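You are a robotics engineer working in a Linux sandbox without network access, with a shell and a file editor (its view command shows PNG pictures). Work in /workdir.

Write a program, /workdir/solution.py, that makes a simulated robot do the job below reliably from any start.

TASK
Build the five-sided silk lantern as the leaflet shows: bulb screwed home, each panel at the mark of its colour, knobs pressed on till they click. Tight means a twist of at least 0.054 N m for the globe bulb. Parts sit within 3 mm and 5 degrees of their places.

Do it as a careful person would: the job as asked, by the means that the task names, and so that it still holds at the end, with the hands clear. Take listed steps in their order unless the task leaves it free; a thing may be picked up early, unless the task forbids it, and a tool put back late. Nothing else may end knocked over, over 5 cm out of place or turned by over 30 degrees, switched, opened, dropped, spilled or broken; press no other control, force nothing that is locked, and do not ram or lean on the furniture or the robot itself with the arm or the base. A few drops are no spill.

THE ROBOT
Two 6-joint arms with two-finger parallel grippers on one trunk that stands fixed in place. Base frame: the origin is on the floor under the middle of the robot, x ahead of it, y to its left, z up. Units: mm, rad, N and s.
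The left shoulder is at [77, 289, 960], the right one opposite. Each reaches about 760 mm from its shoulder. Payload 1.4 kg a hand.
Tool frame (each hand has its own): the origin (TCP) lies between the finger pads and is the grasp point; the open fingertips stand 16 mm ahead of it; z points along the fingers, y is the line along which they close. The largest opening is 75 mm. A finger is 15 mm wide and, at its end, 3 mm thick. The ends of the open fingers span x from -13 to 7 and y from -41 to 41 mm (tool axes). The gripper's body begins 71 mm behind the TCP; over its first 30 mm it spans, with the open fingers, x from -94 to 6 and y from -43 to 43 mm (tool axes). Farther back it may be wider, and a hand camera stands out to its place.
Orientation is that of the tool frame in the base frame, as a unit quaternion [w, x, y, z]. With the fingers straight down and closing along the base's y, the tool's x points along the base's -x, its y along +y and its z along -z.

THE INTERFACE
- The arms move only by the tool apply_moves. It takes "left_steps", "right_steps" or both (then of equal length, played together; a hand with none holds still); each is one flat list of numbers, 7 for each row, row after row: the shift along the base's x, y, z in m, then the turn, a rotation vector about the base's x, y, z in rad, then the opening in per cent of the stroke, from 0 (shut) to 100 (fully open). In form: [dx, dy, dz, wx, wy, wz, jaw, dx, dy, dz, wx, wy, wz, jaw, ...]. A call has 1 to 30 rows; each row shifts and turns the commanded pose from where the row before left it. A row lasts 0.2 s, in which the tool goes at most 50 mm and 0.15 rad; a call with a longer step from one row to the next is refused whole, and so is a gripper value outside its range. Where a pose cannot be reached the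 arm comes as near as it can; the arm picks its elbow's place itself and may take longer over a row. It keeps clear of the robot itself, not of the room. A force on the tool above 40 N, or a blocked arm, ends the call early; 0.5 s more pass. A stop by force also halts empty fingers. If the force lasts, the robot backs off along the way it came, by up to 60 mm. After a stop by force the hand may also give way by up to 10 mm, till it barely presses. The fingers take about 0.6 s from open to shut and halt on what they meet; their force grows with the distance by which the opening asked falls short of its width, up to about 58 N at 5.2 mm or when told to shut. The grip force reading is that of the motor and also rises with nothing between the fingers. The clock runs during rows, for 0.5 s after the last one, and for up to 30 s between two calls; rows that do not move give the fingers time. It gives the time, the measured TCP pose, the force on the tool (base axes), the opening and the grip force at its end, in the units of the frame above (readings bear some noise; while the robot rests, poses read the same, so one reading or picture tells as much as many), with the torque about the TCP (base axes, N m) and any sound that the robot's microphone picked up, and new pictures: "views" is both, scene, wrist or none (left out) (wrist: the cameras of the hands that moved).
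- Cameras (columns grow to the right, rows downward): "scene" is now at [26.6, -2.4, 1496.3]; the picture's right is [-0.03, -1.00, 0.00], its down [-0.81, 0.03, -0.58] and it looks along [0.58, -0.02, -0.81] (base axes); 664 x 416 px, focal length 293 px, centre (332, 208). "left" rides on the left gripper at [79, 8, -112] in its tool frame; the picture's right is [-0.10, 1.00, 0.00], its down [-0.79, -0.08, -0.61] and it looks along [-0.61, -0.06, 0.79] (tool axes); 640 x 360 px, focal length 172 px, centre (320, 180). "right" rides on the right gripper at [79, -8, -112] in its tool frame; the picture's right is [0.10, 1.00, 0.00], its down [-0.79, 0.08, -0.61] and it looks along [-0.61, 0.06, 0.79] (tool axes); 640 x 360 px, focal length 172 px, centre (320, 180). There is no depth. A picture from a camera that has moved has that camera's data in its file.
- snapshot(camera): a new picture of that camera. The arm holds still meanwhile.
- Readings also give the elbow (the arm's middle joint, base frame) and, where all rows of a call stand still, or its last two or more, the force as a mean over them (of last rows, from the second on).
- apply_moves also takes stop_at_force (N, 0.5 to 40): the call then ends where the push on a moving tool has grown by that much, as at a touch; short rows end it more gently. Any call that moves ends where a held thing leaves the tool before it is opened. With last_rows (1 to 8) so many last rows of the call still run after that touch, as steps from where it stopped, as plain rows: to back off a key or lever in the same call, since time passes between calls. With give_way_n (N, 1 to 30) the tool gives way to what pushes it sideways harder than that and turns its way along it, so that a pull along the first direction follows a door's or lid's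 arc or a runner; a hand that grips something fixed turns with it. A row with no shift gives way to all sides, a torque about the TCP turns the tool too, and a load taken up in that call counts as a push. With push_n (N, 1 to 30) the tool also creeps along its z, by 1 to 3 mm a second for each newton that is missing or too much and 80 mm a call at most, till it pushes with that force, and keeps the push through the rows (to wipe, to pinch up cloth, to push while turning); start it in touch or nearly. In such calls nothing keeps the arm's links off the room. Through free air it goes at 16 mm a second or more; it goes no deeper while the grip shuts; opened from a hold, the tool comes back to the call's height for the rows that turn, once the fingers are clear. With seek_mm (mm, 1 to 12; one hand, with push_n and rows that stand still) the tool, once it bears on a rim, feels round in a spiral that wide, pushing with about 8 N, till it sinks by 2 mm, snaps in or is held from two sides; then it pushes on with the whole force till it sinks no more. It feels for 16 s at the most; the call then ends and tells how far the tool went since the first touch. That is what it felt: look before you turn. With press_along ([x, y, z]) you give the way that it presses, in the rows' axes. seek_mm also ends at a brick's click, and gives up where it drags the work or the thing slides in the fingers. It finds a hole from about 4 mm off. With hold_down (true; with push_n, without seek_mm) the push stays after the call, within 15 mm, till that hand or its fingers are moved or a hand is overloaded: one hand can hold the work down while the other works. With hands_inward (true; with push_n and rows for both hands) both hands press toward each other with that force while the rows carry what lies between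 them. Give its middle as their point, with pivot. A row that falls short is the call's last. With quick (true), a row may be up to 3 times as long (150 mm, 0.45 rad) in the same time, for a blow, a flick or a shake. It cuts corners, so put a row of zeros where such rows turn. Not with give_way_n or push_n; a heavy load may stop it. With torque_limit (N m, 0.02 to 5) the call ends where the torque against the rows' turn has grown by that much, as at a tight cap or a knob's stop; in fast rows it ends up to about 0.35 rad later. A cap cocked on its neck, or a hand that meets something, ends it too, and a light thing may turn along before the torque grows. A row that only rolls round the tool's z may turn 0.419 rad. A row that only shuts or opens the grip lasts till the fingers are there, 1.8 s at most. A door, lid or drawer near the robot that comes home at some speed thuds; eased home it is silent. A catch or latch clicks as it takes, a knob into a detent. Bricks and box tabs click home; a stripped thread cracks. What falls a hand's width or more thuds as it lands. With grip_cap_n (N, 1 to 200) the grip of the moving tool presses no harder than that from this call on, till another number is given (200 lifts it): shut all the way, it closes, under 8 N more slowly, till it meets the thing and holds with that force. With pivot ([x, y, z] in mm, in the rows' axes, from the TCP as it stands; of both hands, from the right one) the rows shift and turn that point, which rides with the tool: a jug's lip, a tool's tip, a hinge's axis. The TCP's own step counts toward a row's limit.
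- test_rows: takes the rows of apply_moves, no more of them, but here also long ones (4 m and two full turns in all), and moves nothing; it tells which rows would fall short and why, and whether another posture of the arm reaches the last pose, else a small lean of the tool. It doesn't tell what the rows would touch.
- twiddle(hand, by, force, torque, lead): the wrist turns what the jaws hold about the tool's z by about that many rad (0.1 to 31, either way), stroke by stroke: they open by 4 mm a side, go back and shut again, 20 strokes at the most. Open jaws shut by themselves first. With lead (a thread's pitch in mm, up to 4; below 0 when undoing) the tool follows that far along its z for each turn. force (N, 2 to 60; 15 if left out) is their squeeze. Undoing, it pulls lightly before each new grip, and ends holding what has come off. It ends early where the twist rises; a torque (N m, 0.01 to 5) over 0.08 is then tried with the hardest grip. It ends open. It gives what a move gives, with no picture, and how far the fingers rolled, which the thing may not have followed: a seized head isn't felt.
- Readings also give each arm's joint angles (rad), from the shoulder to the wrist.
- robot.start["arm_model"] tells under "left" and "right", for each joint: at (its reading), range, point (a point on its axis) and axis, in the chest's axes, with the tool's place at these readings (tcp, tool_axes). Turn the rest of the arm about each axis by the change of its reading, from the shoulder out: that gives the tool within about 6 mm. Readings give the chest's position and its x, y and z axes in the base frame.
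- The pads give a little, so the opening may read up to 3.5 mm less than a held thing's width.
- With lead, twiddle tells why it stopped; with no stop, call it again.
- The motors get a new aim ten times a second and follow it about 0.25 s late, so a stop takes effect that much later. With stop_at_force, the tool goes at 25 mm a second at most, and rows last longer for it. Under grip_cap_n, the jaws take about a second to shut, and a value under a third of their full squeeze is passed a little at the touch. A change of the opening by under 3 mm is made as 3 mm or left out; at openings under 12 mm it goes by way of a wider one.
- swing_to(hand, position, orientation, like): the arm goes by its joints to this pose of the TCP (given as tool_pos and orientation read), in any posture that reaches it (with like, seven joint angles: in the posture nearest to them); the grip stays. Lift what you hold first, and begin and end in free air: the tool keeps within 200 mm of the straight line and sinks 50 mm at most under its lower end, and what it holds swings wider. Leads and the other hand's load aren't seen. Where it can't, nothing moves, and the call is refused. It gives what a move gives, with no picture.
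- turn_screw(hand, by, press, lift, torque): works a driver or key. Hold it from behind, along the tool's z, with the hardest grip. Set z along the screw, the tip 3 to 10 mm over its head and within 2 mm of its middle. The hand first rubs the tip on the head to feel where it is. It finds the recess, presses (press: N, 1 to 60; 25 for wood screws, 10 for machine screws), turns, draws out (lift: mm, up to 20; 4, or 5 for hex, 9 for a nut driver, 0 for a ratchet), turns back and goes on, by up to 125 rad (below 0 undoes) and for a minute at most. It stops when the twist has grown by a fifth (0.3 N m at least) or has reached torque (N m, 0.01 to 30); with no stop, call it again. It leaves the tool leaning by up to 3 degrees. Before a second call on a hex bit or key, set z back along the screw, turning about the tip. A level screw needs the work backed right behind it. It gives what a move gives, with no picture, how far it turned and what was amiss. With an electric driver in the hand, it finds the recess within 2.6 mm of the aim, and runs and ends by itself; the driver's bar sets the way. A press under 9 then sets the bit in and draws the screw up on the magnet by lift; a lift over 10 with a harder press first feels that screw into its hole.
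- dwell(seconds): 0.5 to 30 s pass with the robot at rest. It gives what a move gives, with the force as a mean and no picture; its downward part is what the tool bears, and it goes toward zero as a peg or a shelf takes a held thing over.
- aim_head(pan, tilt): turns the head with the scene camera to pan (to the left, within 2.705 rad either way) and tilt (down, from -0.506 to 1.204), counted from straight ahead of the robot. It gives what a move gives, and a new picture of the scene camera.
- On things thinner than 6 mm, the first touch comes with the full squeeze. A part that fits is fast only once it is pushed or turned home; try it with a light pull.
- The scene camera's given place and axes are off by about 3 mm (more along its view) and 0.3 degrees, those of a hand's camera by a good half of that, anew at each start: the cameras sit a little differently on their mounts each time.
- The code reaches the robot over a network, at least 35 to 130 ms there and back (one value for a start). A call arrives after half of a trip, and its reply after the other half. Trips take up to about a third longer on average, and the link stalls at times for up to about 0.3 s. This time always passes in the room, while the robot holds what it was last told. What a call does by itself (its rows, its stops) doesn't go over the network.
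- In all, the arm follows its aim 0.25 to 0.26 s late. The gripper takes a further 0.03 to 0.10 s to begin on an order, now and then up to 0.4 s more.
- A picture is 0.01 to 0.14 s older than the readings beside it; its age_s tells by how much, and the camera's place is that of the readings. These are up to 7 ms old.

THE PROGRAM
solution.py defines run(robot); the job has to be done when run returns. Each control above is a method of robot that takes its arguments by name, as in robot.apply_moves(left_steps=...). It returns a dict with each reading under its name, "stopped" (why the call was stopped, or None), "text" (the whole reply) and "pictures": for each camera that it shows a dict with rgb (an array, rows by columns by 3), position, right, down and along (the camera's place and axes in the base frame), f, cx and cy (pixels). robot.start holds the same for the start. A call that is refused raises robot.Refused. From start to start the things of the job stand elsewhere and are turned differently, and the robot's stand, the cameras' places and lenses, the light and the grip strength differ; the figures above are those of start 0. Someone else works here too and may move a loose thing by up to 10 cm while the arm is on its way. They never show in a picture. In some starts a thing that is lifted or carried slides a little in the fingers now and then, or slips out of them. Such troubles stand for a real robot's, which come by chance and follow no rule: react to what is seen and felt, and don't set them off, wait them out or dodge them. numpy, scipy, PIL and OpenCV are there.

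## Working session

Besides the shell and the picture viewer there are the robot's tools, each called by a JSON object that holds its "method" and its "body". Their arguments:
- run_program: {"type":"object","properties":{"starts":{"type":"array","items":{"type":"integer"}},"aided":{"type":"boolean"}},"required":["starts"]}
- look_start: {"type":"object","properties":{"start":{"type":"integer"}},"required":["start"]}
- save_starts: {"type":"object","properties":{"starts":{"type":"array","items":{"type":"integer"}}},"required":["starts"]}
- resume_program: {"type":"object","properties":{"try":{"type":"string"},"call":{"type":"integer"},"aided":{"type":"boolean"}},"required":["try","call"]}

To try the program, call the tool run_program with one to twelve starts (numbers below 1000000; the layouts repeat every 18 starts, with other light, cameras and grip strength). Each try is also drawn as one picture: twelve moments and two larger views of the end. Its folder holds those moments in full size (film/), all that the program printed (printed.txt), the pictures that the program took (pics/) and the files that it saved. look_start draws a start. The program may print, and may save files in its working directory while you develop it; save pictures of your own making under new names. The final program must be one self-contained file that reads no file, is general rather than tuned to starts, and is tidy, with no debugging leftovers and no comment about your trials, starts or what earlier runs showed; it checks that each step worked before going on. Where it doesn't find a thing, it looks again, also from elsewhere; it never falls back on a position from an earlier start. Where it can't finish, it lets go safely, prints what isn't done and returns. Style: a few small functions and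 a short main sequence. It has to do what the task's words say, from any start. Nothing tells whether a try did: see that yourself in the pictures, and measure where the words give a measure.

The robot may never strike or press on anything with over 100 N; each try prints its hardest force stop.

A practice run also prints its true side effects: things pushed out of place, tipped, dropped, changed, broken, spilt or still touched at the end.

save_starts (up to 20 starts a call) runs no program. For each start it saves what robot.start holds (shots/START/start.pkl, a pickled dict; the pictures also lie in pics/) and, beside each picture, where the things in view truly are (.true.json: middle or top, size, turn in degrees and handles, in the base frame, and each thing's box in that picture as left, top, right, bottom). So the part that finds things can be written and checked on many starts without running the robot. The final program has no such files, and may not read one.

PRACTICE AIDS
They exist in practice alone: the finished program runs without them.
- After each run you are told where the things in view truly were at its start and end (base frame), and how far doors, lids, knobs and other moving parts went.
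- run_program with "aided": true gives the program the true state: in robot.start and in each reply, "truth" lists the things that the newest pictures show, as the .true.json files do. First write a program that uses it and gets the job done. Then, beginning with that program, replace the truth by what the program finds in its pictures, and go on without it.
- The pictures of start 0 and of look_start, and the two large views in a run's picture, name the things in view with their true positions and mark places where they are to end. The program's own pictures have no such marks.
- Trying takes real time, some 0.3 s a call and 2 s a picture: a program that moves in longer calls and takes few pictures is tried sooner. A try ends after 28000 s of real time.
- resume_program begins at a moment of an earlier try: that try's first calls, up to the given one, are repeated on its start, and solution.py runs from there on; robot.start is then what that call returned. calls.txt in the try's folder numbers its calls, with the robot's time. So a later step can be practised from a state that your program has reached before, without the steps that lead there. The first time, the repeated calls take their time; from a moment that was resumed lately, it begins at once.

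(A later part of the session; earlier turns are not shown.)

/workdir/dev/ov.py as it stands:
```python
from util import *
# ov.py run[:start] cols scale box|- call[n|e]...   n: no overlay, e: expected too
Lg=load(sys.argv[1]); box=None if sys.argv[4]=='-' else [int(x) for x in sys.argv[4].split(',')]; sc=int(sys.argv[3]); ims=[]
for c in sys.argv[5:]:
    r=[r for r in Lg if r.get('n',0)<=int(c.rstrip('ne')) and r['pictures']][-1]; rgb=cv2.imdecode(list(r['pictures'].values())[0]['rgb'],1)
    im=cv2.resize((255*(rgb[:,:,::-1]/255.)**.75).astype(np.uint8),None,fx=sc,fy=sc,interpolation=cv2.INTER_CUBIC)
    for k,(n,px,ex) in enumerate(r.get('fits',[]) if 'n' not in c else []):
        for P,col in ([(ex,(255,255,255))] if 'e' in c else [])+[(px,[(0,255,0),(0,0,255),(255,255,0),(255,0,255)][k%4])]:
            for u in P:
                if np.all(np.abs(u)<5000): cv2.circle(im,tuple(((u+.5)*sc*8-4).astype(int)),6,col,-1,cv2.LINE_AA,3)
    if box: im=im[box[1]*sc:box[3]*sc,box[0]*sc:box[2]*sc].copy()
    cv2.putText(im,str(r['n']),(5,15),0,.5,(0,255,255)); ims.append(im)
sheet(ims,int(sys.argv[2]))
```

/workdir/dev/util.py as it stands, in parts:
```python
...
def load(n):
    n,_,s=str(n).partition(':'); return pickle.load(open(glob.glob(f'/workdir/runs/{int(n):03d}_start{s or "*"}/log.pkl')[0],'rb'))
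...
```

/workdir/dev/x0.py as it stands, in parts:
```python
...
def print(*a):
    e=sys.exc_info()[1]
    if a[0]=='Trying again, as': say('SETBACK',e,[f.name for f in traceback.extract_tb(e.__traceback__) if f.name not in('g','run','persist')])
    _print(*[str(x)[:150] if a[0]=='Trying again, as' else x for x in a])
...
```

```bash
cd /workdir && grep -n "TAKE" runs/038_start2/say.txt; awk '/TAKE yellow/,/TAKE green/' runs/038_start2/say.txt | cut -c1-130 | head -150
```

```text
21:33 TAKE bulb left cost 0.9 lean 51 20 [461.9 280.9 745.8]
45:142 TAKE post right cost 0.7 lean 0 0 [514.0 -344.4 759.4]
67:169 TAKE post right cost 0.4 lean 20 20 [515.9 -392.1 759.3]
89:200 TAKE post right cost 0.4 lean 20 20 [516.5 -435.7 759.3]
111:234 TAKE post right cost 0.3 lean 20 20 [516.4 -481.3 759.5]
133:265 TAKE post right cost 0.3 lean 20 20 [516.8 -527.7 759.6]
164:295 TAKE yellow panel right cost 0.4 lean 20 20 [374.5 -379.8 747.3]
230:381 TAKE blue panel right cost 0.3 lean 10 10 [381.3 -418.4 747.2]
266:431 TAKE green panel right cost 0.3 lean 10 10 [379.8 -455.6 747.3]
307:498 TAKE red panel right cost 0.6 lean 30 30 [381.7 -493.2 747.4]
328:539 TAKE purple panel right cost 0.8 lean 10 10 [383.8 -531.6 747.5]
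349:571 TAKE ring right cost 0.2 lean 10 10 [458.6 78.3 740.6]
353:581 TAKE ring left cost 0.3 lean 20 20 [459.9 135.1 741.0]
373:612 TAKE knob right cost 0.5 lean 0 0 [315.2 145.5 740.2]
295 TAKE yellow panel right cost 0.4 lean 20 20 [374.5 -379.8 747.3]
297     r see panel rack 257/0.69 [-0.9 -2.2 -1.6 -0.1 1.0 -0.6] 
297     r see yellow panel 44/0.66 [-0.8 0.7 -0.1 -1.3 0.0 0.1] 
300     r see panel rack 266/0.72 [0.0 -0.3 -0.3 -0.1 0.4 -0.0] 
300     r see yellow panel 54/0.76 [-0.5 0.4 -0.1 0.0 -0.0 0.6] 
302   gripped 3.2 [-1.9 0.0 -2.2 0.0 -0.6 0.0] F [-0.3 -0.1 2.1]
305     r see base 629/0.79 [6.3 7.1 -1.6 1.3 -0.5 -1.2] 
308    glide [0.2 0.7 114.7 -0.3 0.3 -0.2] F [1.1 1.9 0.7] o 3.2
309     r see base 548/0.72 [-1.5 1.6 0.2 0.0 0.0 0.2] 
316    settle [0.7 -0.1 114.4 -0.3 0.1 -0.1] F [1.4 1.4 -0.4] o 3.2
317    dip [-0.0 -2.1 106.3 -1.6 0.9 -0.1] F [-0.1 -0.3 -0.7] o 3.2
318    dip [-0.0 -2.8 97.7 -2.5 1.5 -0.2] F [-0.0 -0.9 0.9] o 3.2
319    glide [-0.4 -0.4 64.9 -0.5 0.5 -0.0] F [1.4 1.7 0.1] o 3.2
320    glide [1.1 -0.4 34.1 -0.2 -0.1 0.1] F [-0.0 0.4 0.3] o 3.2
321    glide [4.9 0.9 9.5 -0.0 -0.9 -0.3] F [-1.2 -1.5 8.3] o 3.2
322    glide [5.0 1.1 9.1 -0.0 -0.9 0.1] F [-1.8 -0.7 11.7] o 3.2
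323    STIR [5.7 -1.0 8.9 -0.9 -1.6 -0.1] F [-1.8 -1.4 9.5] o 3.2
324    glide [4.1 0.9 8.8 -0.5 -1.2 0.3] F [-2.9 -0.7 13.4] o 3.2
325    STIR [5.4 -0.6 8.6 -1.2 -2.0 -0.3] F [-3.2 -1.4 9.4] o 3.2
326    glide [4.3 0.9 8.6 -0.6 -1.2 0.5] F [-2.6 0.0 14.2] o 3.2
327    STIR [5.3 -0.6 8.6 -1.3 -1.9 -0.3] F [-1.7 -0.1 9.6] o 3.2
328    glide [-0.3 2.9 115.0 0.0 0.2 0.2] F [0.1 -0.1 -1.4] o 3.2
329     r see base 533/0.67 [-0.1 0.4 0.2 0.1 -0.0 -0.0] 
333    settle [0.6 1.2 115.6 -0.2 0.2 0.0] F [0.8 0.4 -1.0] o 3.2
334    dip [-0.6 -0.9 105.5 -1.6 1.1 -0.1] F [-0.6 -1.3 0.0] o 3.2
335    dip [-1.0 -1.3 98.1 -2.5 1.8 -0.1] F [-0.5 -0.5 0.2] o 3.2
336    glide [1.6 0.3 65.8 -0.4 -0.0 -0.1] F [0.5 2.0 -0.0] o 3.2
337    glide [3.4 0.2 36.2 -0.2 -0.6 -0.2] F [-0.6 0.2 0.7] o 3.2
338    glide [4.5 0.2 9.2 -0.3 -0.8 -0.3] F [0.2 -0.0 4.6] o 3.2
339    glide [4.6 0.6 8.8 -0.1 -0.9 0.1] F [-2.0 0.7 11.6] o 3.2
340    STIR [5.6 -0.8 8.7 -0.8 -1.6 -0.4] F [-1.0 -0.7 9.3] o 3.2
341    glide [5.1 0.4 8.4 -0.5 -1.4 -0.0] F [-2.4 -0.2 13.2] o 3.2
342    STIR [5.4 -1.2 8.2 -1.2 -2.0 -0.5] F [-2.5 -0.9 8.3] o 3.2
343    glide [4.5 1.0 8.4 -0.6 -1.4 0.2] F [-2.7 -0.9 13.1] o 3.2
344    STIR [5.6 -0.9 8.4 -1.1 -1.9 -0.4] F [-1.7 -1.8 9.9] o 3.2
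345    glide [0.8 3.1 116.6 0.3 -0.2 0.1] F [-0.4 -0.3 -0.2] o 3.2
346    glide [1.3 3.0 140.3 0.5 -0.1 -0.1] F [-1.7 -1.6 -1.2] o 3.2
347   witness at [-2.0 234.3 43.5] lean 49
348     r see base 574/0.73 [0.1 -0.2 -0.7 -0.1 0.1 -0.0] 
349     l see base 441/0.66 [2.9 1.0 -3.9 0.1 0.3 0.7] 
349     l held yellow panel 52/0.63 [7.4 -0.5 5.0 0.1 2.1 -0.0] 
349    settle [-4.3 1.9 133.9 0.4 2.1 -0.2] F [-1.2 -2.5 -1.1] o 3.2
350    glide [1.7 0.1 115.5 -0.3 0.5 -0.2] F [1.3 1.5 1.4] o 3.2
351     r see base 535/0.73 [0.4 0.1 0.2 -0.0 -0.1 0.1] 
352     l see base 425/0.69 [0.7 -0.4 0.2 -0.0 -0.1 -0.1] 
352     l held yellow panel 61/0.73 [0.5 -0.8 0.9 0.1 0.4 -0.0] 
358    settle [-0.2 0.7 114.4 -0.5 0.5 0.1] F [-0.3 -0.1 -0.9] o 3.2
361    dip [-0.1 1.0 111.0 -0.9 0.8 -0.0] F [-2.1 -1.9 3.8] o 3.2
362    dip [3.6 3.6 111.5 -0.9 0.4 -0.1] F [-0.3 -1.7 5.2] o 3.2
365    dip [3.1 4.8 112.7 -0.5 0.4 -0.1] F [1.7 0.9 -1.4] o 3.2
366    glide [2.8 3.5 120.9 0.5 -0.4 -0.1] F [1.6 0.5 0.5] o 3.2
367     r see base 542/0.74 [-0.0 -0.3 -0.1 0.0 -0.0 -0.1] 
368     l see base 416/0.68 [-0.2 -0.5 0.0 -0.0 0.0 -0.1] 
368     l held yellow panel 64/0.77 [0.3 -0.8 -0.1 0.1 -0.3 -0.1] 
370    settle [-1.0 1.1 120.7 0.2 -0.2 -0.2] F [0.1 0.1 0.2] o 3.2
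371    dip [-2.7 -1.7 105.3 -1.9 1.3 -0.2] F [0.0 0.3 -0.4] o 3.2
372    dip [-3.8 -3.6 96.6 -3.1 2.1 -0.2] F [0.1 -1.0 0.2] o 3.2
373    glide [-0.9 0.5 64.4 -0.5 0.3 -0.1] F [-0.1 1.7 0.8] o 3.2
374    glide [-0.0 -0.7 33.3 -0.5 0.2 0.1] F [-0.2 0.2 0.3] o 3.2
375    glide [-0.9 -0.5 1.7 -0.4 0.4 0.1] F [-0.2 -0.3 1.0] o 3.2
376    bear [-1.3 -1.0 0.7 -0.5 0.5 0.1] F [-0.8 -0.5 3.9] o 3.2
377    bear [-1.0 -0.7 0.9 -0.4 0.4 0.1] F [-1.6 -0.3 2.6] o 3.2
380     r see base 521/0.66 [-0.2 2.1 0.6 0.2 -0.0 0.1] 
380     r see yellow panel 13/0.87 [-0.0 0.0 -0.0 -0.0 -0.0 0.1] 
380    truth yellow [-58.2 1.1 89.0] y90 t0;
381 CHECKPOINT s10
381 TAKE blue panel right cost 0.3 lean 10 10 [381.3 -418.4 747.2]
384     r see panel rack 245/0.64 [-6.4 -1.9 0.4 -0.5 0.3 0.7] 
384     r see blue panel 39/0.58 [-1.6 0.3 -0.0 -1.4 -0.1 -1.6] 
388     r see panel rack 272/0.71 [1.4 -1.6 -0.3 -0.3 0.5 0.2] 
388     r see blue panel 41/0.59 [-0.5 0.5 -0.1 0.4 0.0 -0.7] 
390   gripped 3.2 [-0.3 0.0 -1.9 0.0 -0.2 0.0] F [0.2 -0.1 1.7]
393     r see base 629/0.76 [-0.9 4.1 0.1 0.6 0.3 0.3] 
398    glide [1.5 -0.0 117.5 -0.0 0.0 -0.2] F [1.3 -0.0 0.7] o 3.2
399     r see base 631/0.77 [-0.4 -0.6 -0.6 -0.1 0.1 0.2] 
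399    settle [1.8 0.3 118.1 -0.0 -0.0 -0.3] F [1.3 -0.0 0.7] o 3.2
400    dip [-1.4 0.6 104.4 0.1 2.5 -0.3] F [-1.2 -0.1 -0.6] o 3.2
401    dip [-4.0 0.6 95.6 0.2 4.2 -0.4] F [-2.1 -0.2 -0.3] o 3.2
402    glide [1.3 0.8 64.5 0.1 0.2 -0.2] F [1.3 -0.0 1.0] o 3.2
403    glide [1.0 0.6 33.6 0.1 0.3 -0.3] F [-0.0 -0.3 0.3] o 3.2
404    glide [0.9 0.3 5.7 0.0 0.4 -0.2] F [-0.4 0.1 5.7] o 3.2
405    glide [1.1 0.3 5.5 0.0 0.4 -0.2] F [-1.0 0.1 10.0] o 3.2
406    STIR [0.5 0.2 5.4 -0.1 0.5 -0.5] F [-1.1 0.7 7.9] o 3.2
407    glide [1.0 0.8 5.3 -0.0 0.4 -0.5] F [-0.5 0.5 11.3] o 3.2
408    STIR [0.8 0.7 5.3 -0.0 0.4 -0.5] F [-1.9 0.2 7.8] o 3.2
409    glide [1.4 0.9 5.2 0.0 0.2 -0.4] F [-0.9 0.8 12.0] o 3.2
410    STIR [1.8 0.7 5.2 -0.1 0.1 -0.5] F [-3.3 0.4 7.9] o 3.2
411    glide [1.7 1.1 115.2 0.1 0.4 -0.4] F [-0.1 -0.2 -1.6] o 3.2
412     r see base 606/0.75 [-0.2 1.5 0.5 0.1 -0.1 0.2] 
419    settle [2.4 0.3 116.4 0.1 0.1 -0.0] F [0.3 -0.1 -0.4] o 3.2
420    dip [-1.2 0.1 103.8 0.2 2.7 -0.2] F [-1.4 1.2 0.3] o 3.2
421    dip [-4.0 0.2 93.0 0.2 4.7 -0.3] F [-0.9 0.4 0.3] o 3.2
422    glide [0.8 -0.1 61.0 0.0 0.3 -0.2] F [1.8 -0.2 0.4] o 3.2
423    glide [-0.3 -0.2 28.8 0.0 0.3 -0.3] F [0.2 -0.1 0.8] o 3.2
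424    glide [0.4 0.3 4.8 0.0 0.4 -0.2] F [-1.0 -0.3 9.5] o 3.2
425    glide [0.6 0.3 4.7 -0.0 0.1 -0.1] F [-1.2 0.5 12.5] o 3.2
426    bear [0.4 0.1 4.7 -0.0 0.2 -0.1] F [-2.1 -0.0 9.9] o 3.2
427    bear [0.6 0.3 4.9 0.0 0.2 0.1] F [-2.9 0.3 6.5] o 3.2
430     r see base 610/0.72 [-0.0 -0.2 -0.2 0.0 0.0 -0.1] 
430     r see blue panel 14/0.93 [-0.0 0.1 0.0 -0.1 -0.1 0.0] 
430    truth blue [47.0 33.2 89.0] y126 t0; yellow [-58.2 1.1 89.0] y90 t0;
431 CHECKPOINT s11
431 TAKE green panel right cost 0.3 lean 10 10 [379.8 -455.6 747.3]
```

```bash
cd /workdir && grep -h "BAD" runs/03[1-8]_start*/say.txt | cut -c1-100 | head -40; for s in 2 6 10; do echo == $s; awk '/TAKE ring/,0' runs/038_start$s/say.txt | cut -c1-140 | head -75; done
```

```text
282     r see panel rack 118/0.43 [11.6 7.5 1.5 -0.1 -0.4 0.8] BAD
27     r see base 46/0.15 [-1.9 2.5 0.9 0.1 0.0 0.3] BAD
290     r see panel 31/0.46 [-6.5 -0.2 -0.1 -3.0 -0.1 -1.7] BAD
299     r see yellow panel 25/0.33 [1.8 -3.1 0.7 0.7 -0.3 -0.1] BAD
300     r see panel 27/0.47 [1.5 3.2 -0.3 -1.0 -0.1 2.4] BAD
348     r see blue panel 27/0.39 [-0.8 0.5 -0.7 0.2 0.2 -0.0] BAD
358     r see blue panel 27/0.39 [1.7 0.6 0.9 -0.5 -0.3 0.3] BAD
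368     r see blue panel 28/0.41 [2.4 0.4 1.4 -0.3 -0.3 0.1] BAD
377     r see blue panel 25/0.38 [-6.3 -0.3 -3.5 -0.2 0.6 -0.3] BAD
297     r see yellow panel 47/0.45 [0.5 0.1 0.0 1.1 -0.0 0.3] BAD
203     r held post 71/0.50 [0.8 0.4 -0.2 0.1 0.5 -0.0] BAD
326     r see panel 31/0.46 [1.6 -1.1 -0.0 -2.8 0.2 1.5] BAD
332     r see yellow panel 32/0.43 [-0.4 0.4 -0.3 0.9 -0.1 0.1] BAD
382     r see blue panel 22/0.47 [5.0 -2.6 0.0 -2.6 0.4 0.1] BAD
389     r see blue panel 20/0.25 [-1.9 0.1 -0.5 1.1 -0.0 -0.0] BAD
393     r see blue panel 26/0.46 [-2.6 -0.8 -0.0 0.1 -0.0 -0.2] BAD
399     r see blue panel 18/0.22 [0.4 -1.1 0.0 0.7 -0.2 0.0] BAD
317     r see panel 21/0.50 [1.8 -0.6 -0.1 4.1 0.8 1.0] BAD
340     r held green panel 35/0.44 [-0.4 0.5 0.1 -0.3 -0.1 -0.1] BAD
364     r see panel 18/0.43 [1.7 -0.7 -0.1 4.1 0.8 1.0] BAD
410     r see blue panel 27/0.40 [0.7 0.1 0.0 -1.6 -0.4 0.2] BAD
412     r see blue panel 27/0.40 [1.1 0.3 0.0 -1.3 -0.3 -0.3] BAD
419     r held blue panel 82/0.32 [0.3 1.5 -3.6 -1.6 -0.9 -2.6] BAD
429     r held blue panel 72/0.41 [-1.1 1.1 -5.9 -1.8 -1.3 -1.8] BAD
432     l see base 315/0.43 [-0.9 -0.4 -0.1 -0.0 0.0 -0.1] BAD
444     r held blue panel 77/0.46 [0.0 1.3 2.7 -0.3 -0.9 -0.2] BAD
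497     l see base 155/0.20 [-0.3 0.1 0.0 -0.0 0.0 0.1] BAD
373     r held yellow panel 78/0.50 [-0.4 0.2 -0.2 -0.1 -0.0 0.0] BAD
410     l see base 126/0.30 [-0.6 -0.0 0.0 0.0 0.0 -0.1] BAD
425     l see base 129/0.40 [-0.8 -0.0 -0.1 0.0 0.0 -0.0] BAD
440     l see base 104/0.39 [-0.9 -0.3 -0.1 -0.0 0.0 0.1] BAD
455     l see base 129/0.40 [-1.2 -0.2 -0.1 0.0 0.0 0.1] BAD
224     r held post 65/0.46 [0.2 0.1 0.2 -0.1 0.2 0.0] BAD
380     l see base 100/0.29 [-1.1 -1.5 -0.0 0.0 0.0 0.1] BAD
415     r see blue panel 24/0.36 [3.2 -1.4 0.0 -1.9 0.1 0.4] BAD
418     r see blue panel 23/0.34 [-1.9 -0.1 -0.0 -1.4 0.1 -1.4] BAD
429     r held blue panel 58/0.39 [-1.0 0.2 -0.9 -0.1 -0.4 0.0] BAD
433     r held blue panel 70/0.44 [0.6 0.0 -0.4 -0.0 0.1 -0.0] BAD
445     r see blue panel 9/0.45 [-0.0 -0.1 -0.0 0.1 -0.2 0.2] BAD
455     r see blue panel 9/0.45 [0.0 0.0 0.0 -0.0 0.1 -0.0] BAD
== 2
571 TAKE ring right cost 0.2 lean 10 10 [458.6 78.3 740.6]
573     r see ring 268/0.94 [-7.8 3.4 -1.5 0.1 0.1 0.1] 
577     r see ring 31/0.11 [0.2 1.9 1.6 0.2 -0.2 -0.5] BAD
577 SETBACK the ring is not where it was ['set_ring', 'build_in', 'bring', 'take', 'close_in', 'sight']
581 TAKE ring left cost 0.3 lean 20 20 [459.9 135.1 741.0]
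583     l see ring 283/0.99 [-4.3 1.2 -3.5 0.5 0.6 0.3] 
586     l see ring 275/0.99 [-0.1 -1.1 -0.2 0.0 -0.1 -0.2] 
589   gripped 34.0 [-0.9 -0.0 -0.8 0.0 -0.2 -0.0] F [-1.3 0.2 0.2]
591     l held ring 242/0.88 [-0.0 0.3 -0.5 0.1 0.1 -0.1] 
593     l see base 203/0.66 [2.5 -0.6 4.6 -0.4 -0.1 0.4] 
593     l held ring 207/0.76 [-0.0 -0.0 -0.1 -0.1 -0.1 0.0] 
595    glide [-0.3 0.3 20.7 0.6 0.1 0.0] F [0.1 -3.6 1.1] o 34.0
596     l see base 146/0.62 [-2.4 -1.8 2.0 -0.2 -0.0 -0.3] 
596     l held ring 207/0.76 [-0.2 -0.1 -0.3 0.3 -0.4 -0.1] 
603    settle [-0.2 1.4 17.7 0.6 -0.0 -0.1] F [0.1 -2.7 -0.5] o 34.0
604    dip [-0.3 1.7 16.1 0.7 -0.0 -0.1] F [-0.4 0.5 -0.8] o 34.0
605    dip [-0.3 2.3 11.1 1.3 -0.0 -0.1] F [-0.6 0.5 -1.1] o 34.0
606    glide [-0.8 0.5 -0.6 0.2 0.1 -0.0] F [0.6 -2.9 2.4] o 34.0
607    bear [-0.8 0.8 -1.2 0.2 0.1 -0.0] F [0.4 -1.6 2.6] o 34.0
608    bear [-0.9 0.6 -0.6 0.1 0.2 -0.0] F [0.1 0.0 -1.0] o 34.0
611     l see base 428/0.71 [0.1 0.4 0.1 0.0 0.1 -0.1] 
611     l see ring 236/0.89 [-0.4 -0.6 -1.5 -0.4 -0.1 -0.3] 
611    truth ring [3.7 7.4 150.0] y-18 t0;
612 CHECKPOINT s15
612 TAKE knob right cost 0.5 lean 0 0 [315.2 145.5 740.2]
615     r see knob 34/0.76 [-4.8 0.8 0.9 0.0 -0.0 0.2] 
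620     r see knob 34/0.76 [-2.4 2.0 0.9 0.1 -0.0 0.2] 
624   gripped 17.6 [0.8 0.0 0.4 0.0 0.1 0.0] F [-1.4 -3.0 1.0]
626     r held knob 27/0.64 [0.5 0.0 0.0 -0.0 0.0 0.0] 
628     r see ring 201/0.91 [1.7 -3.8 -2.4 -0.5 0.6 -0.3] 
628     r held knob 27/0.64 [0.1 0.0 0.0 -0.0 -0.0 0.0] 
633    glide [-1.2 1.8 10.0 -0.3 0.0 -0.1] F [0.5 -0.3 0.7] o 17.6
634     r see ring 166/0.86 [0.1 -0.3 0.0 0.0 -0.1 -0.0] 
634     r held knob 28/0.68 [0.1 -0.1 -0.0 0.0 0.0 -0.0] 
641    settle [-0.2 1.6 7.5 -0.4 -0.0 -0.2] F [-0.5 1.4 0.0] o 17.6
642    dip [-0.3 0.6 1.9 -1.6 -0.0 -0.2] F [-0.4 -0.6 0.9] o 17.6
643    dip [-2.3 2.1 -1.1 -2.4 0.5 -0.3] F [1.7 -1.3 7.6] o 17.6
644    glide [-1.2 1.5 -0.8 0.3 0.2 -0.3] F [-0.1 1.0 3.7] o 17.6
645    bear [-0.3 1.5 -1.5 0.8 -0.1 -0.3] F [0.8 0.2 10.5] o 17.6
646    bear [-0.3 1.4 -2.0 0.7 -0.1 -0.3] F [0.3 -0.0 14.0] o 17.6
647   [apply_moves]  heard: snap
647    bear [0.2 0.3 -3.1 0.6 -0.2 -0.3] F [0.3 0.1 17.6] o 17.6
648    bear [0.4 0.3 -3.3 0.7 -0.3 -0.3] F [0.8 -0.7 21.4] o 17.6
649    bear [0.4 -1.4 -6.1 0.3 -0.3 -0.2] F [0.7 -0.8 24.4] o 17.6
650    bear [0.7 -1.7 -7.7 0.0 -0.4 -0.3] F [0.1 -0.8 26.2] o 17.8
651    bear [0.8 0.2 -8.2 0.4 -0.4 -0.3] F [-0.3 -1.1 30.0] o 17.8
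652    bear [0.7 1.1 -8.8 0.7 -0.4 -0.3] F [0.5 -1.6 34.2] o 17.6
653    bear [-1.0 4.8 -2.9 2.0 0.1 -0.3] F [0.2 -1.2 2.9] o 17.6
653 SETBACK the knob does not click ['set_knob', 'build_in', 'press']
655    glide [-0.2 5.9 8.1 0.5 -0.1 -0.3] F [-0.4 -0.6 -2.9] o 17.6
656     r held knob 31/0.76 [-0.8 -0.2 -0.0 0.0 -0.0 -0.0] 
658     r see ring 50/0.23 [-0.5 -1.5 -0.2 -0.1 0.1 -0.1] BAD
658 SETBACK the ring is not where it was ['set_knob', 'build_in', 'bring', 'put', 'take_aim', 'sight']
660     r held knob 30/0.71 [-0.2 -0.0 -0.0 0.0 -0.0 -0.0] 
662     r see ring 43/0.19 [-2.7 -1.8 -0.9 -0.2 0.3 0.1] BAD
662 SETBACK the ring is not where it was ['set_knob', 'build_in', 'bring', 'put', 'take_aim', 'sight']
664     r held knob 27/0.64 [-0.0 0.0 -0.0 -0.0 -0.0 0.0] 
666     r see ring 43/0.19 [-3.5 -2.3 -4.4 -0.2 1.0 -0.0] BAD
666 SETBACK the ring is not where it was ['persist', 'set_knob', 'build_in', 'bring', 'put', 'take_aim', 'sight']
== 6
464 TAKE ring right cost 0.1 lean 0 0 [411.9 119.8 739.5]
466     r see ring 255/0.93 [0.9 2.1 6.9 0.3 0.1 0.0] 
472     r see ring 255/0.93 [0.4 0.1 -0.2 0.0 0.1 0.0] 
474   gripped 34.1 [0.5 0.0 1.0 0.0 0.4 -0.0] F [-0.1 -0.6 2.9]
476     r held ring 225/0.84 [0.9 -0.3 0.4 0.4 0.3 -0.2] 
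478     r see base 157/0.51 [-3.1 -0.6 -3.2 -0.2 0.6 -0.3] 
478     r held ring 226/0.85 [0.1 0.1 0.0 0.1 -0.1 0.1] 
483    glide [1.6 2.6 20.6 0.5 -0.2 0.1] F [-0.4 0.7 -0.2] o 34.1
484     r see base 107/0.42 [-0.2 1.6 0.5 0.1 0.0 0.1] BAD
484 SETBACK the base is not where it was ['set_ring', 'build_in', 'bring', 'put', 'enter', 'take_aim', 'sight']
486    glide [1.9 2.7 21.7 0.5 -0.3 0.1] F [1.1 0.8 -1.6] o 34.1
501 SETBACK the base is nowhere to be seen ['search']
503     r held ring 88/0.35 [-4.6 2.2 -2.2 -2.5 3.8 2.1] BAD
503 SETBACK the ring slipped ['set_ring', 'build_in', 'bring', 'put', 'check_hold']
505     r held ring 88/0.35 [-5.4 2.0 -1.5 -2.1 2.4 2.2] BAD
505 SETBACK the ring slipped ['persist', 'set_ring', 'build_in', 'bring', 'put', 'check_hold']
== 10
466 TAKE ring left cost 0.3 lean 10 10 [456.9 239.4 740.3]
469     l see ring 276/0.95 [-5.1 3.1 -8.2 0.7 1.2 -0.3] 
471     l see ring 263/0.95 [-0.1 -1.5 -0.0 0.1 -0.1 -0.1] 
474   gripped 33.7 [0.7 0.0 -0.5 -0.0 0.1 -0.0] F [-1.2 -0.5 1.1]
476     l held ring 242/0.93 [0.0 -0.4 -0.1 -0.0 0.0 -0.0] 
478     l see base 212/0.82 [1.9 -1.4 4.6 -0.4 -0.0 1.3] 
478     l held ring 215/0.83 [0.2 0.0 -0.4 -0.1 0.2 0.0] 
480    glide [-0.6 0.3 19.9 0.7 0.1 0.1] F [0.0 -2.2 0.7] o 33.7
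481     l see base 170/0.67 [-2.3 -1.8 1.1 -0.1 0.0 -0.4] 
481     l held ring 225/0.87 [0.0 0.1 -0.2 -0.1 0.1 -0.0] 
484    settle [-0.3 -0.0 18.3 0.3 -0.1 -0.2] F [0.3 -2.9 0.6] o 33.7
487    dip [-1.8 -1.7 17.0 0.3 0.3 -0.3] F [0.8 2.2 1.2] o 33.7
489    dip [-2.1 -2.3 16.7 0.3 0.4 -0.3] F [0.6 1.9 5.0] o 33.7
492    dip [-2.3 -1.1 19.3 0.5 0.1 -0.1] F [0.2 -1.2 -0.5] o 33.7
493    glide [-1.2 3.0 21.8 0.6 0.1 -0.1] F [-1.7 -1.7 -1.2] o 33.7
494     l see base 178/0.70 [0.3 0.6 0.5 0.0 0.0 0.0] 
494     l held ring 220/0.85 [-0.3 -0.6 1.3 0.6 -0.1 0.1] 
497    settle [0.9 -0.8 20.2 -0.5 -0.0 -0.0] F [-0.1 -1.3 -1.7] o 33.7
498    dip [1.3 0.3 12.4 0.7 -0.2 0.0] F [0.1 -0.1 -0.7] o 33.7
499    dip [1.4 1.0 5.5 1.5 -0.3 -0.0] F [-1.4 -0.0 0.1] o 33.7
500    glide [-0.5 0.7 -1.8 0.2 0.3 0.0] F [0.4 -2.8 2.6] o 33.7
501    bear [-0.5 1.0 -2.0 0.1 0.2 -0.0] F [0.1 -1.8 3.2] o 33.7
502    bear [-0.9 1.1 -1.6 0.0 0.3 -0.0] F [0.1 -2.2 1.3] o 33.7
505     l see base 435/0.72 [0.0 -0.7 0.0 -0.1 0.4 0.0] 
505     l see ring 245/0.91 [-1.2 0.0 -1.8 -0.3 -0.1 -0.2] 
505    truth ring [7.9 0.2 150.0] y-90 t0;
506 CHECKPOINT s15
506 TAKE knob left cost 0.6 lean 10 10 [321.0 255.0 740.3]
508     l see knob 36/0.78 [-2.4 -4.1 0.4 -0.0 0.0 -0.1] 
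511     l see knob 35/0.78 [-0.5 -0.4 0.4 -0.0 0.0 -0.0] 
516   gripped 17.0 [0.3 0.0 -2.5 0.0 0.1 0.0] F [-0.3 0.5 5.4]
517   [apply_moves] stopped in row 3 (left hand): the held thing left the tool; the commanded pose is now the measured one stopped in row 3 
517 SETBACK the left arm was stopped: stopped in row 3 (left hand): the held thing left the tool; the commanded pose is now the measured one
519 TAKE knob left cost 0.6 lean 10 10 [277.6 326.8 740.1]
521     l see knob 40/0.89 [-0.6 7.3 0.5 0.1 0.1 0.1] 
525     l see knob 39/0.87 [-0.2 0.2 -0.1 0.0 0.0 0.0] 
528   gripped 17.3 [-0.3 0.0 -2.7 0.0 0.1 0.0] F [-0.1 0.5 0.4]
530     l held knob 31/0.74 [0.9 -0.3 0.0 0.0 -0.0 0.0] 
532     l see ring 141/0.67 [-0.7 6.0 -0.9 0.1 0.0 -0.0] 
532     l held knob 27/0.66 [-0.6 -0.5 -0.0 0.0 -0.0 0.0] 
534    glide [-2.4 -0.5 11.1 -0.2 0.7 0.0] F [2.0 0.6 1.0] o 17.3
535     l see ring 108/0.71 [-3.3 -0.2 -0.1 -0.4 0.4 -0.3] 
535     l held knob 26/0.62 [0.7 0.4 0.0 -0.0 0.0 0.0] 
540    settle [0.3 -0.4 10.4 -0.1 0.5 -0.0] F [1.2 -0.2 0.3] o 17.3
541    dip [-0.1 -0.2 4.0 -0.1 1.4 -0.0] F [-0.8 -0.7 1.4] o 17.0
542    dip [1.1 0.0 3.5 -0.0 1.3 -0.0] F [-0.1 0.6 3.9] o 17.0
543    glide [1.4 -0.3 3.5 0.0 -0.5 -0.1] F [2.7 -0.6 4.0] o 17.0
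544    bear [1.8 -0.1 3.0 0.1 -1.0 -0.1] F [1.5 0.1 9.7] o 17.0
545    bear [1.8 0.1 2.7 0.2 -0.9 -0.1] F [0.5 -0.2 11.8] o 17.0
546   [apply_moves]  heard: snap
546    bear [2.0 0.1 1.4 0.2 -1.0 -0.1] F [0.1 -0.1 15.1] o 17.0
547    bear [2.3 0.5 1.2 0.3 -1.4 -0.0] F [-0.3 -0.1 20.2] o 17.0
548    bear [2.4 0.5 1.1 0.3 -1.4 -0.0] F [-0.7 -0.2 22.6] o 17.0
549    bear [0.8 0.4 -1.6 0.3 -0.9 -0.0] F [-1.0 -0.2 25.8] o 17.0
550    bear [1.5 0.5 -4.5 0.3 -0.9 -0.0] F [-0.6 -0.4 28.8] o 17.0
551    bear [1.8 0.8 -4.6 0.4 -1.0 -0.0] F [-2.3 -0.5 31.1] o 17.0
552   [apply_moves] stopped in row 6 (left hand): the held thing left the tool; the commanded pose is now the measured one stopped in row 6 
552 SETBACK the left arm was stopped: stopped in row 6 (left hand): the held thing left the tool; the commanded pose is now the measured one
555 TAKE knob right cost 0.5 lean 0 1 [332.3 137.3 740.4]
558     r see knob 25/0.76 [7.8 2.4 4.2 0.5 -0.2 -0.3] 
560     r see knob 31/0.66 [-0.7 1.0 1.4 0.1 -0.1 0.0] 
566   gripped 17.0 [-0.6 0.0 9.3 0.0 -0.1 0.0] F [-0.7 -1.8 -0.0]
567    glide [-84.5 98.9 -122.9 0.2 -2.7 -155.6] F [-0.4 -0.1 -1.2] o 17.0
568     r held knob 28/0.74 [0.0 0.0 -0.0 -0.0 0.0 -0.0] 
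570     r see ring 202/0.90 [-3.7 -0.6 -6.6 0.4 0.8 0.4] 
570     r held knob 29/0.74 [0.0 0.1 -0.0 -0.0 0.0 -0.0] 
570    settle [45.5 -69.5 42.5 1.2 -0.9 14.6] F [0.1 1.7 0.3] o 17.0
571    glide [1.0 -0.2 11.2 0.2 -0.5 -0.8] F [0.8 -0.1 -0.3] o 17.0
572     r see ring 176/0.89 [-0.6 1.1 -0.1 0.0 0.2 -0.0] 
572     r held knob 27/0.69 [0.2 -0.0 0.0 0.0 0.0 0.0] 
579    settle [0.5 2.7 9.6 1.1 -0.2 -0.2] F [-0.8 0.3 0.1] o 17.0
580    dip [0.4 1.9 5.9 0.6 -0.1 -0.3] F [-0.3 -0.4 0.2] o 17.0
581    dip [-0.1 0.8 -0.1 -0.1 0.1 -0.4] F [-1.3 -0.4 1.7] o 17.0
582    glide [-0.1 1.1 0.4 0.9 -0.1 -0.4] F [1.0 0.3 3.6] o 17.0
583    bear [0.1 -0.0 -1.1 1.2 -0.2 -0.4] F [0.5 1.2 11.2] o 17.0
```

```bash
cd /workdir/dev && cat > t.py <<'E'
from util import *
L=load('38:10')
for r in L[505:523]:
    tp=[t for t in r.get('truth') or [] if 'knob' in t['name']]
    print(r['n'],r['call'],r.get('left_tool_pos'),r.get('left_opening'),r.get('left_grip_force'),r.get('left_wrist_force'),[(t['name'][-8:],t['centre'],t.get('tilt')) for t in tp])
print([ (t['name'],t['centre']) for t in L[0]['truth']])
E
python t.py; python ov.py 38:10 2 2 160,60,480,300 508 511 521 525
```

```text
505 snapshot None None None None [('all knob', [311.0, 77.0, 750.0], 0), ('all knob', [334.0, 134.0, 750.0], 0), ('all knob', [323.0, 251.0, 750.0], 0)]
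506 dwell [337.0, 15.5, 958.5] 53.7 0.0 [1.0, -0.1, -0.6] [('all knob', [311.0, 77.0, 750.0], 0), ('all knob', [334.0, 134.0, 750.0], 0), ('all knob', [323.0, 251.0, 750.0], 0)]
507 apply_moves [315.4, 243.1, 821.5] 33.7 0.1 [1.5, 0.0, -0.4] [('all knob', [311.0, 77.0, 750.0], 0), ('all knob', [334.0, 134.0, 750.0], 0), ('all knob', [323.0, 251.0, 750.0], 0)]
508 snapshot None None None None [('all knob', [311.0, 77.0, 750.0], 0), ('all knob', [334.0, 134.0, 750.0], 0), ('all knob', [323.0, 251.0, 750.0], 0)]
509 apply_moves [313.3, 241.8, 802.9] 33.7 0.0 [1.6, 0.8, 0.9] [('all knob', [311.0, 77.0, 750.0], 0), ('all knob', [334.0, 134.0, 750.0], 0), ('all knob', [323.0, 251.0, 750.0], 0)]
510 apply_moves [315.6, 239.5, 802.5] 33.7 0.1 [0.0, 0.7, 0.6] [('all knob', [311.0, 77.0, 750.0], 0), ('all knob', [334.0, 134.0, 750.0], 0), ('all knob', [323.0, 251.0, 750.0], 0)]
511 snapshot None None None None [('all knob', [311.0, 77.0, 750.0], 0), ('all knob', [334.0, 134.0, 750.0], 0), ('all knob', [323.0, 251.0, 750.0], 0)]
512 apply_moves [317.0, 246.4, 765.5] 33.7 0.0 [-0.6, -0.1, 0.4] [('all knob', [311.0, 77.0, 750.0], 0), ('all knob', [334.0, 134.0, 750.0], 0), ('all knob', [323.0, 251.0, 750.0], 0)]
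513 apply_moves [317.0, 247.4, 764.5] 33.7 0.0 [0.6, -0.6, 0.3] [('all knob', [311.0, 77.0, 750.0], 0), ('all knob', [334.0, 134.0, 750.0], 0), ('all knob', [323.0, 251.0, 750.0], 0)]
514 apply_moves [317.0, 246.3, 764.5] 33.7 0.0 [-0.1, 0.5, 0.7] [('all knob', [311.0, 77.0, 750.0], 0), ('all knob', [334.0, 134.0, 750.0], 0), ('all knob', [323.0, 251.0, 750.0], 0)]
515 apply_moves [318.6, 245.8, 764.2] 33.7 0.0 [-0.3, 0.8, 1.0] [('all knob', [311.0, 77.0, 750.0], 0), ('all knob', [334.0, 134.0, 750.0], 0), ('all knob', [323.0, 251.0, 750.0], 0)]
516 apply_moves [318.3, 246.0, 764.3] 17.0 55.6 [-0.7, 0.5, 6.0] [('all knob', [311.0, 77.0, 750.0], 0), ('all knob', [334.0, 134.0, 750.0], 0), ('all knob', [323.0, 251.0, 750.0], 1)]
517 apply_moves [320.6, 243.8, 793.5] 0.0 42.2 [0.7, 0.3, -0.5] [('all knob', [311.0, 77.0, 750.0], 0), ('all knob', [334.0, 134.0, 750.0], 0), ('all knob', [322.0, 252.0, 750.0], 0)]
518 swing_to [320.0, 244.6, 793.7] 0.0 42.7 [0.5, 0.1, 0.2] [('all knob', [311.0, 77.0, 750.0], 0), ('all knob', [334.0, 134.0, 750.0], 0), ('all knob', [322.0, 252.0, 750.0], 0)]
519 apply_moves [320.1, 244.8, 793.7] 11.9 0.0 [0.0, 0.0, 0.6] [('all knob', [311.0, 77.0, 750.0], 0), ('all knob', [334.0, 134.0, 750.0], 0), ('all knob', [322.0, 252.0, 750.0], 0)]
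520 apply_moves [276.5, 331.1, 823.0] 34.0 0.0 [2.1, -0.4, -0.6] [('all knob', [311.0, 77.0, 750.0], 0), ('all knob', [334.0, 134.0, 750.0], 0), ('all knob', [322.0, 252.0, 750.0], 0)]
521 snapshot None None None None [('all knob', [311.0, 77.0, 750.0], 0), ('all knob', [334.0, 134.0, 750.0], 0), ('all knob', [322.0, 252.0, 750.0], 0)]
522 apply_moves [274.0, 335.0, 803.6] 34.0 0.1 [-0.6, 0.0, 0.8] [('all knob', [311.0, 77.0, 750.0], 0), ('all knob', [334.0, 134.0, 750.0], 0), ('all knob', [322.0, 252.0, 750.0], 0)]
[('lantern base', [450.0, -13.0, 770.0]), ('grooved post', [502.0, -164.0, 816.0]), ('blue silk panel', [352.0, -230.0, 801.0]), ('grooved post', [497.0, -208.0, 816.0]), ('red silk panel', [373.0, -304.0, 801.0]), ('grooved post', [491.0, -253.0, 816.0]), ('yellow silk panel', [343.0, -200.0, 801.0]), ('grooved post', [486.0, -298.0, 816.0]), ('green silk panel', [363.0, -269.0, 801.0]), ('grooved post', [481.0, -342.0, 816.0]), ('purple silk panel', [381.0, -334.0, 801.0]), ('five-sided crown ring', [467.0, 236.0, 745.0]), ('globe bulb', [392.0, 357.0, 756.0]), ('brass ball knob', [311.0, 77.0, 750.0]), ('brass ball knob', [334.0, 134.0, 750.0]), ('brass ball knob', [323.0, 251.0, 750.0])]
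```

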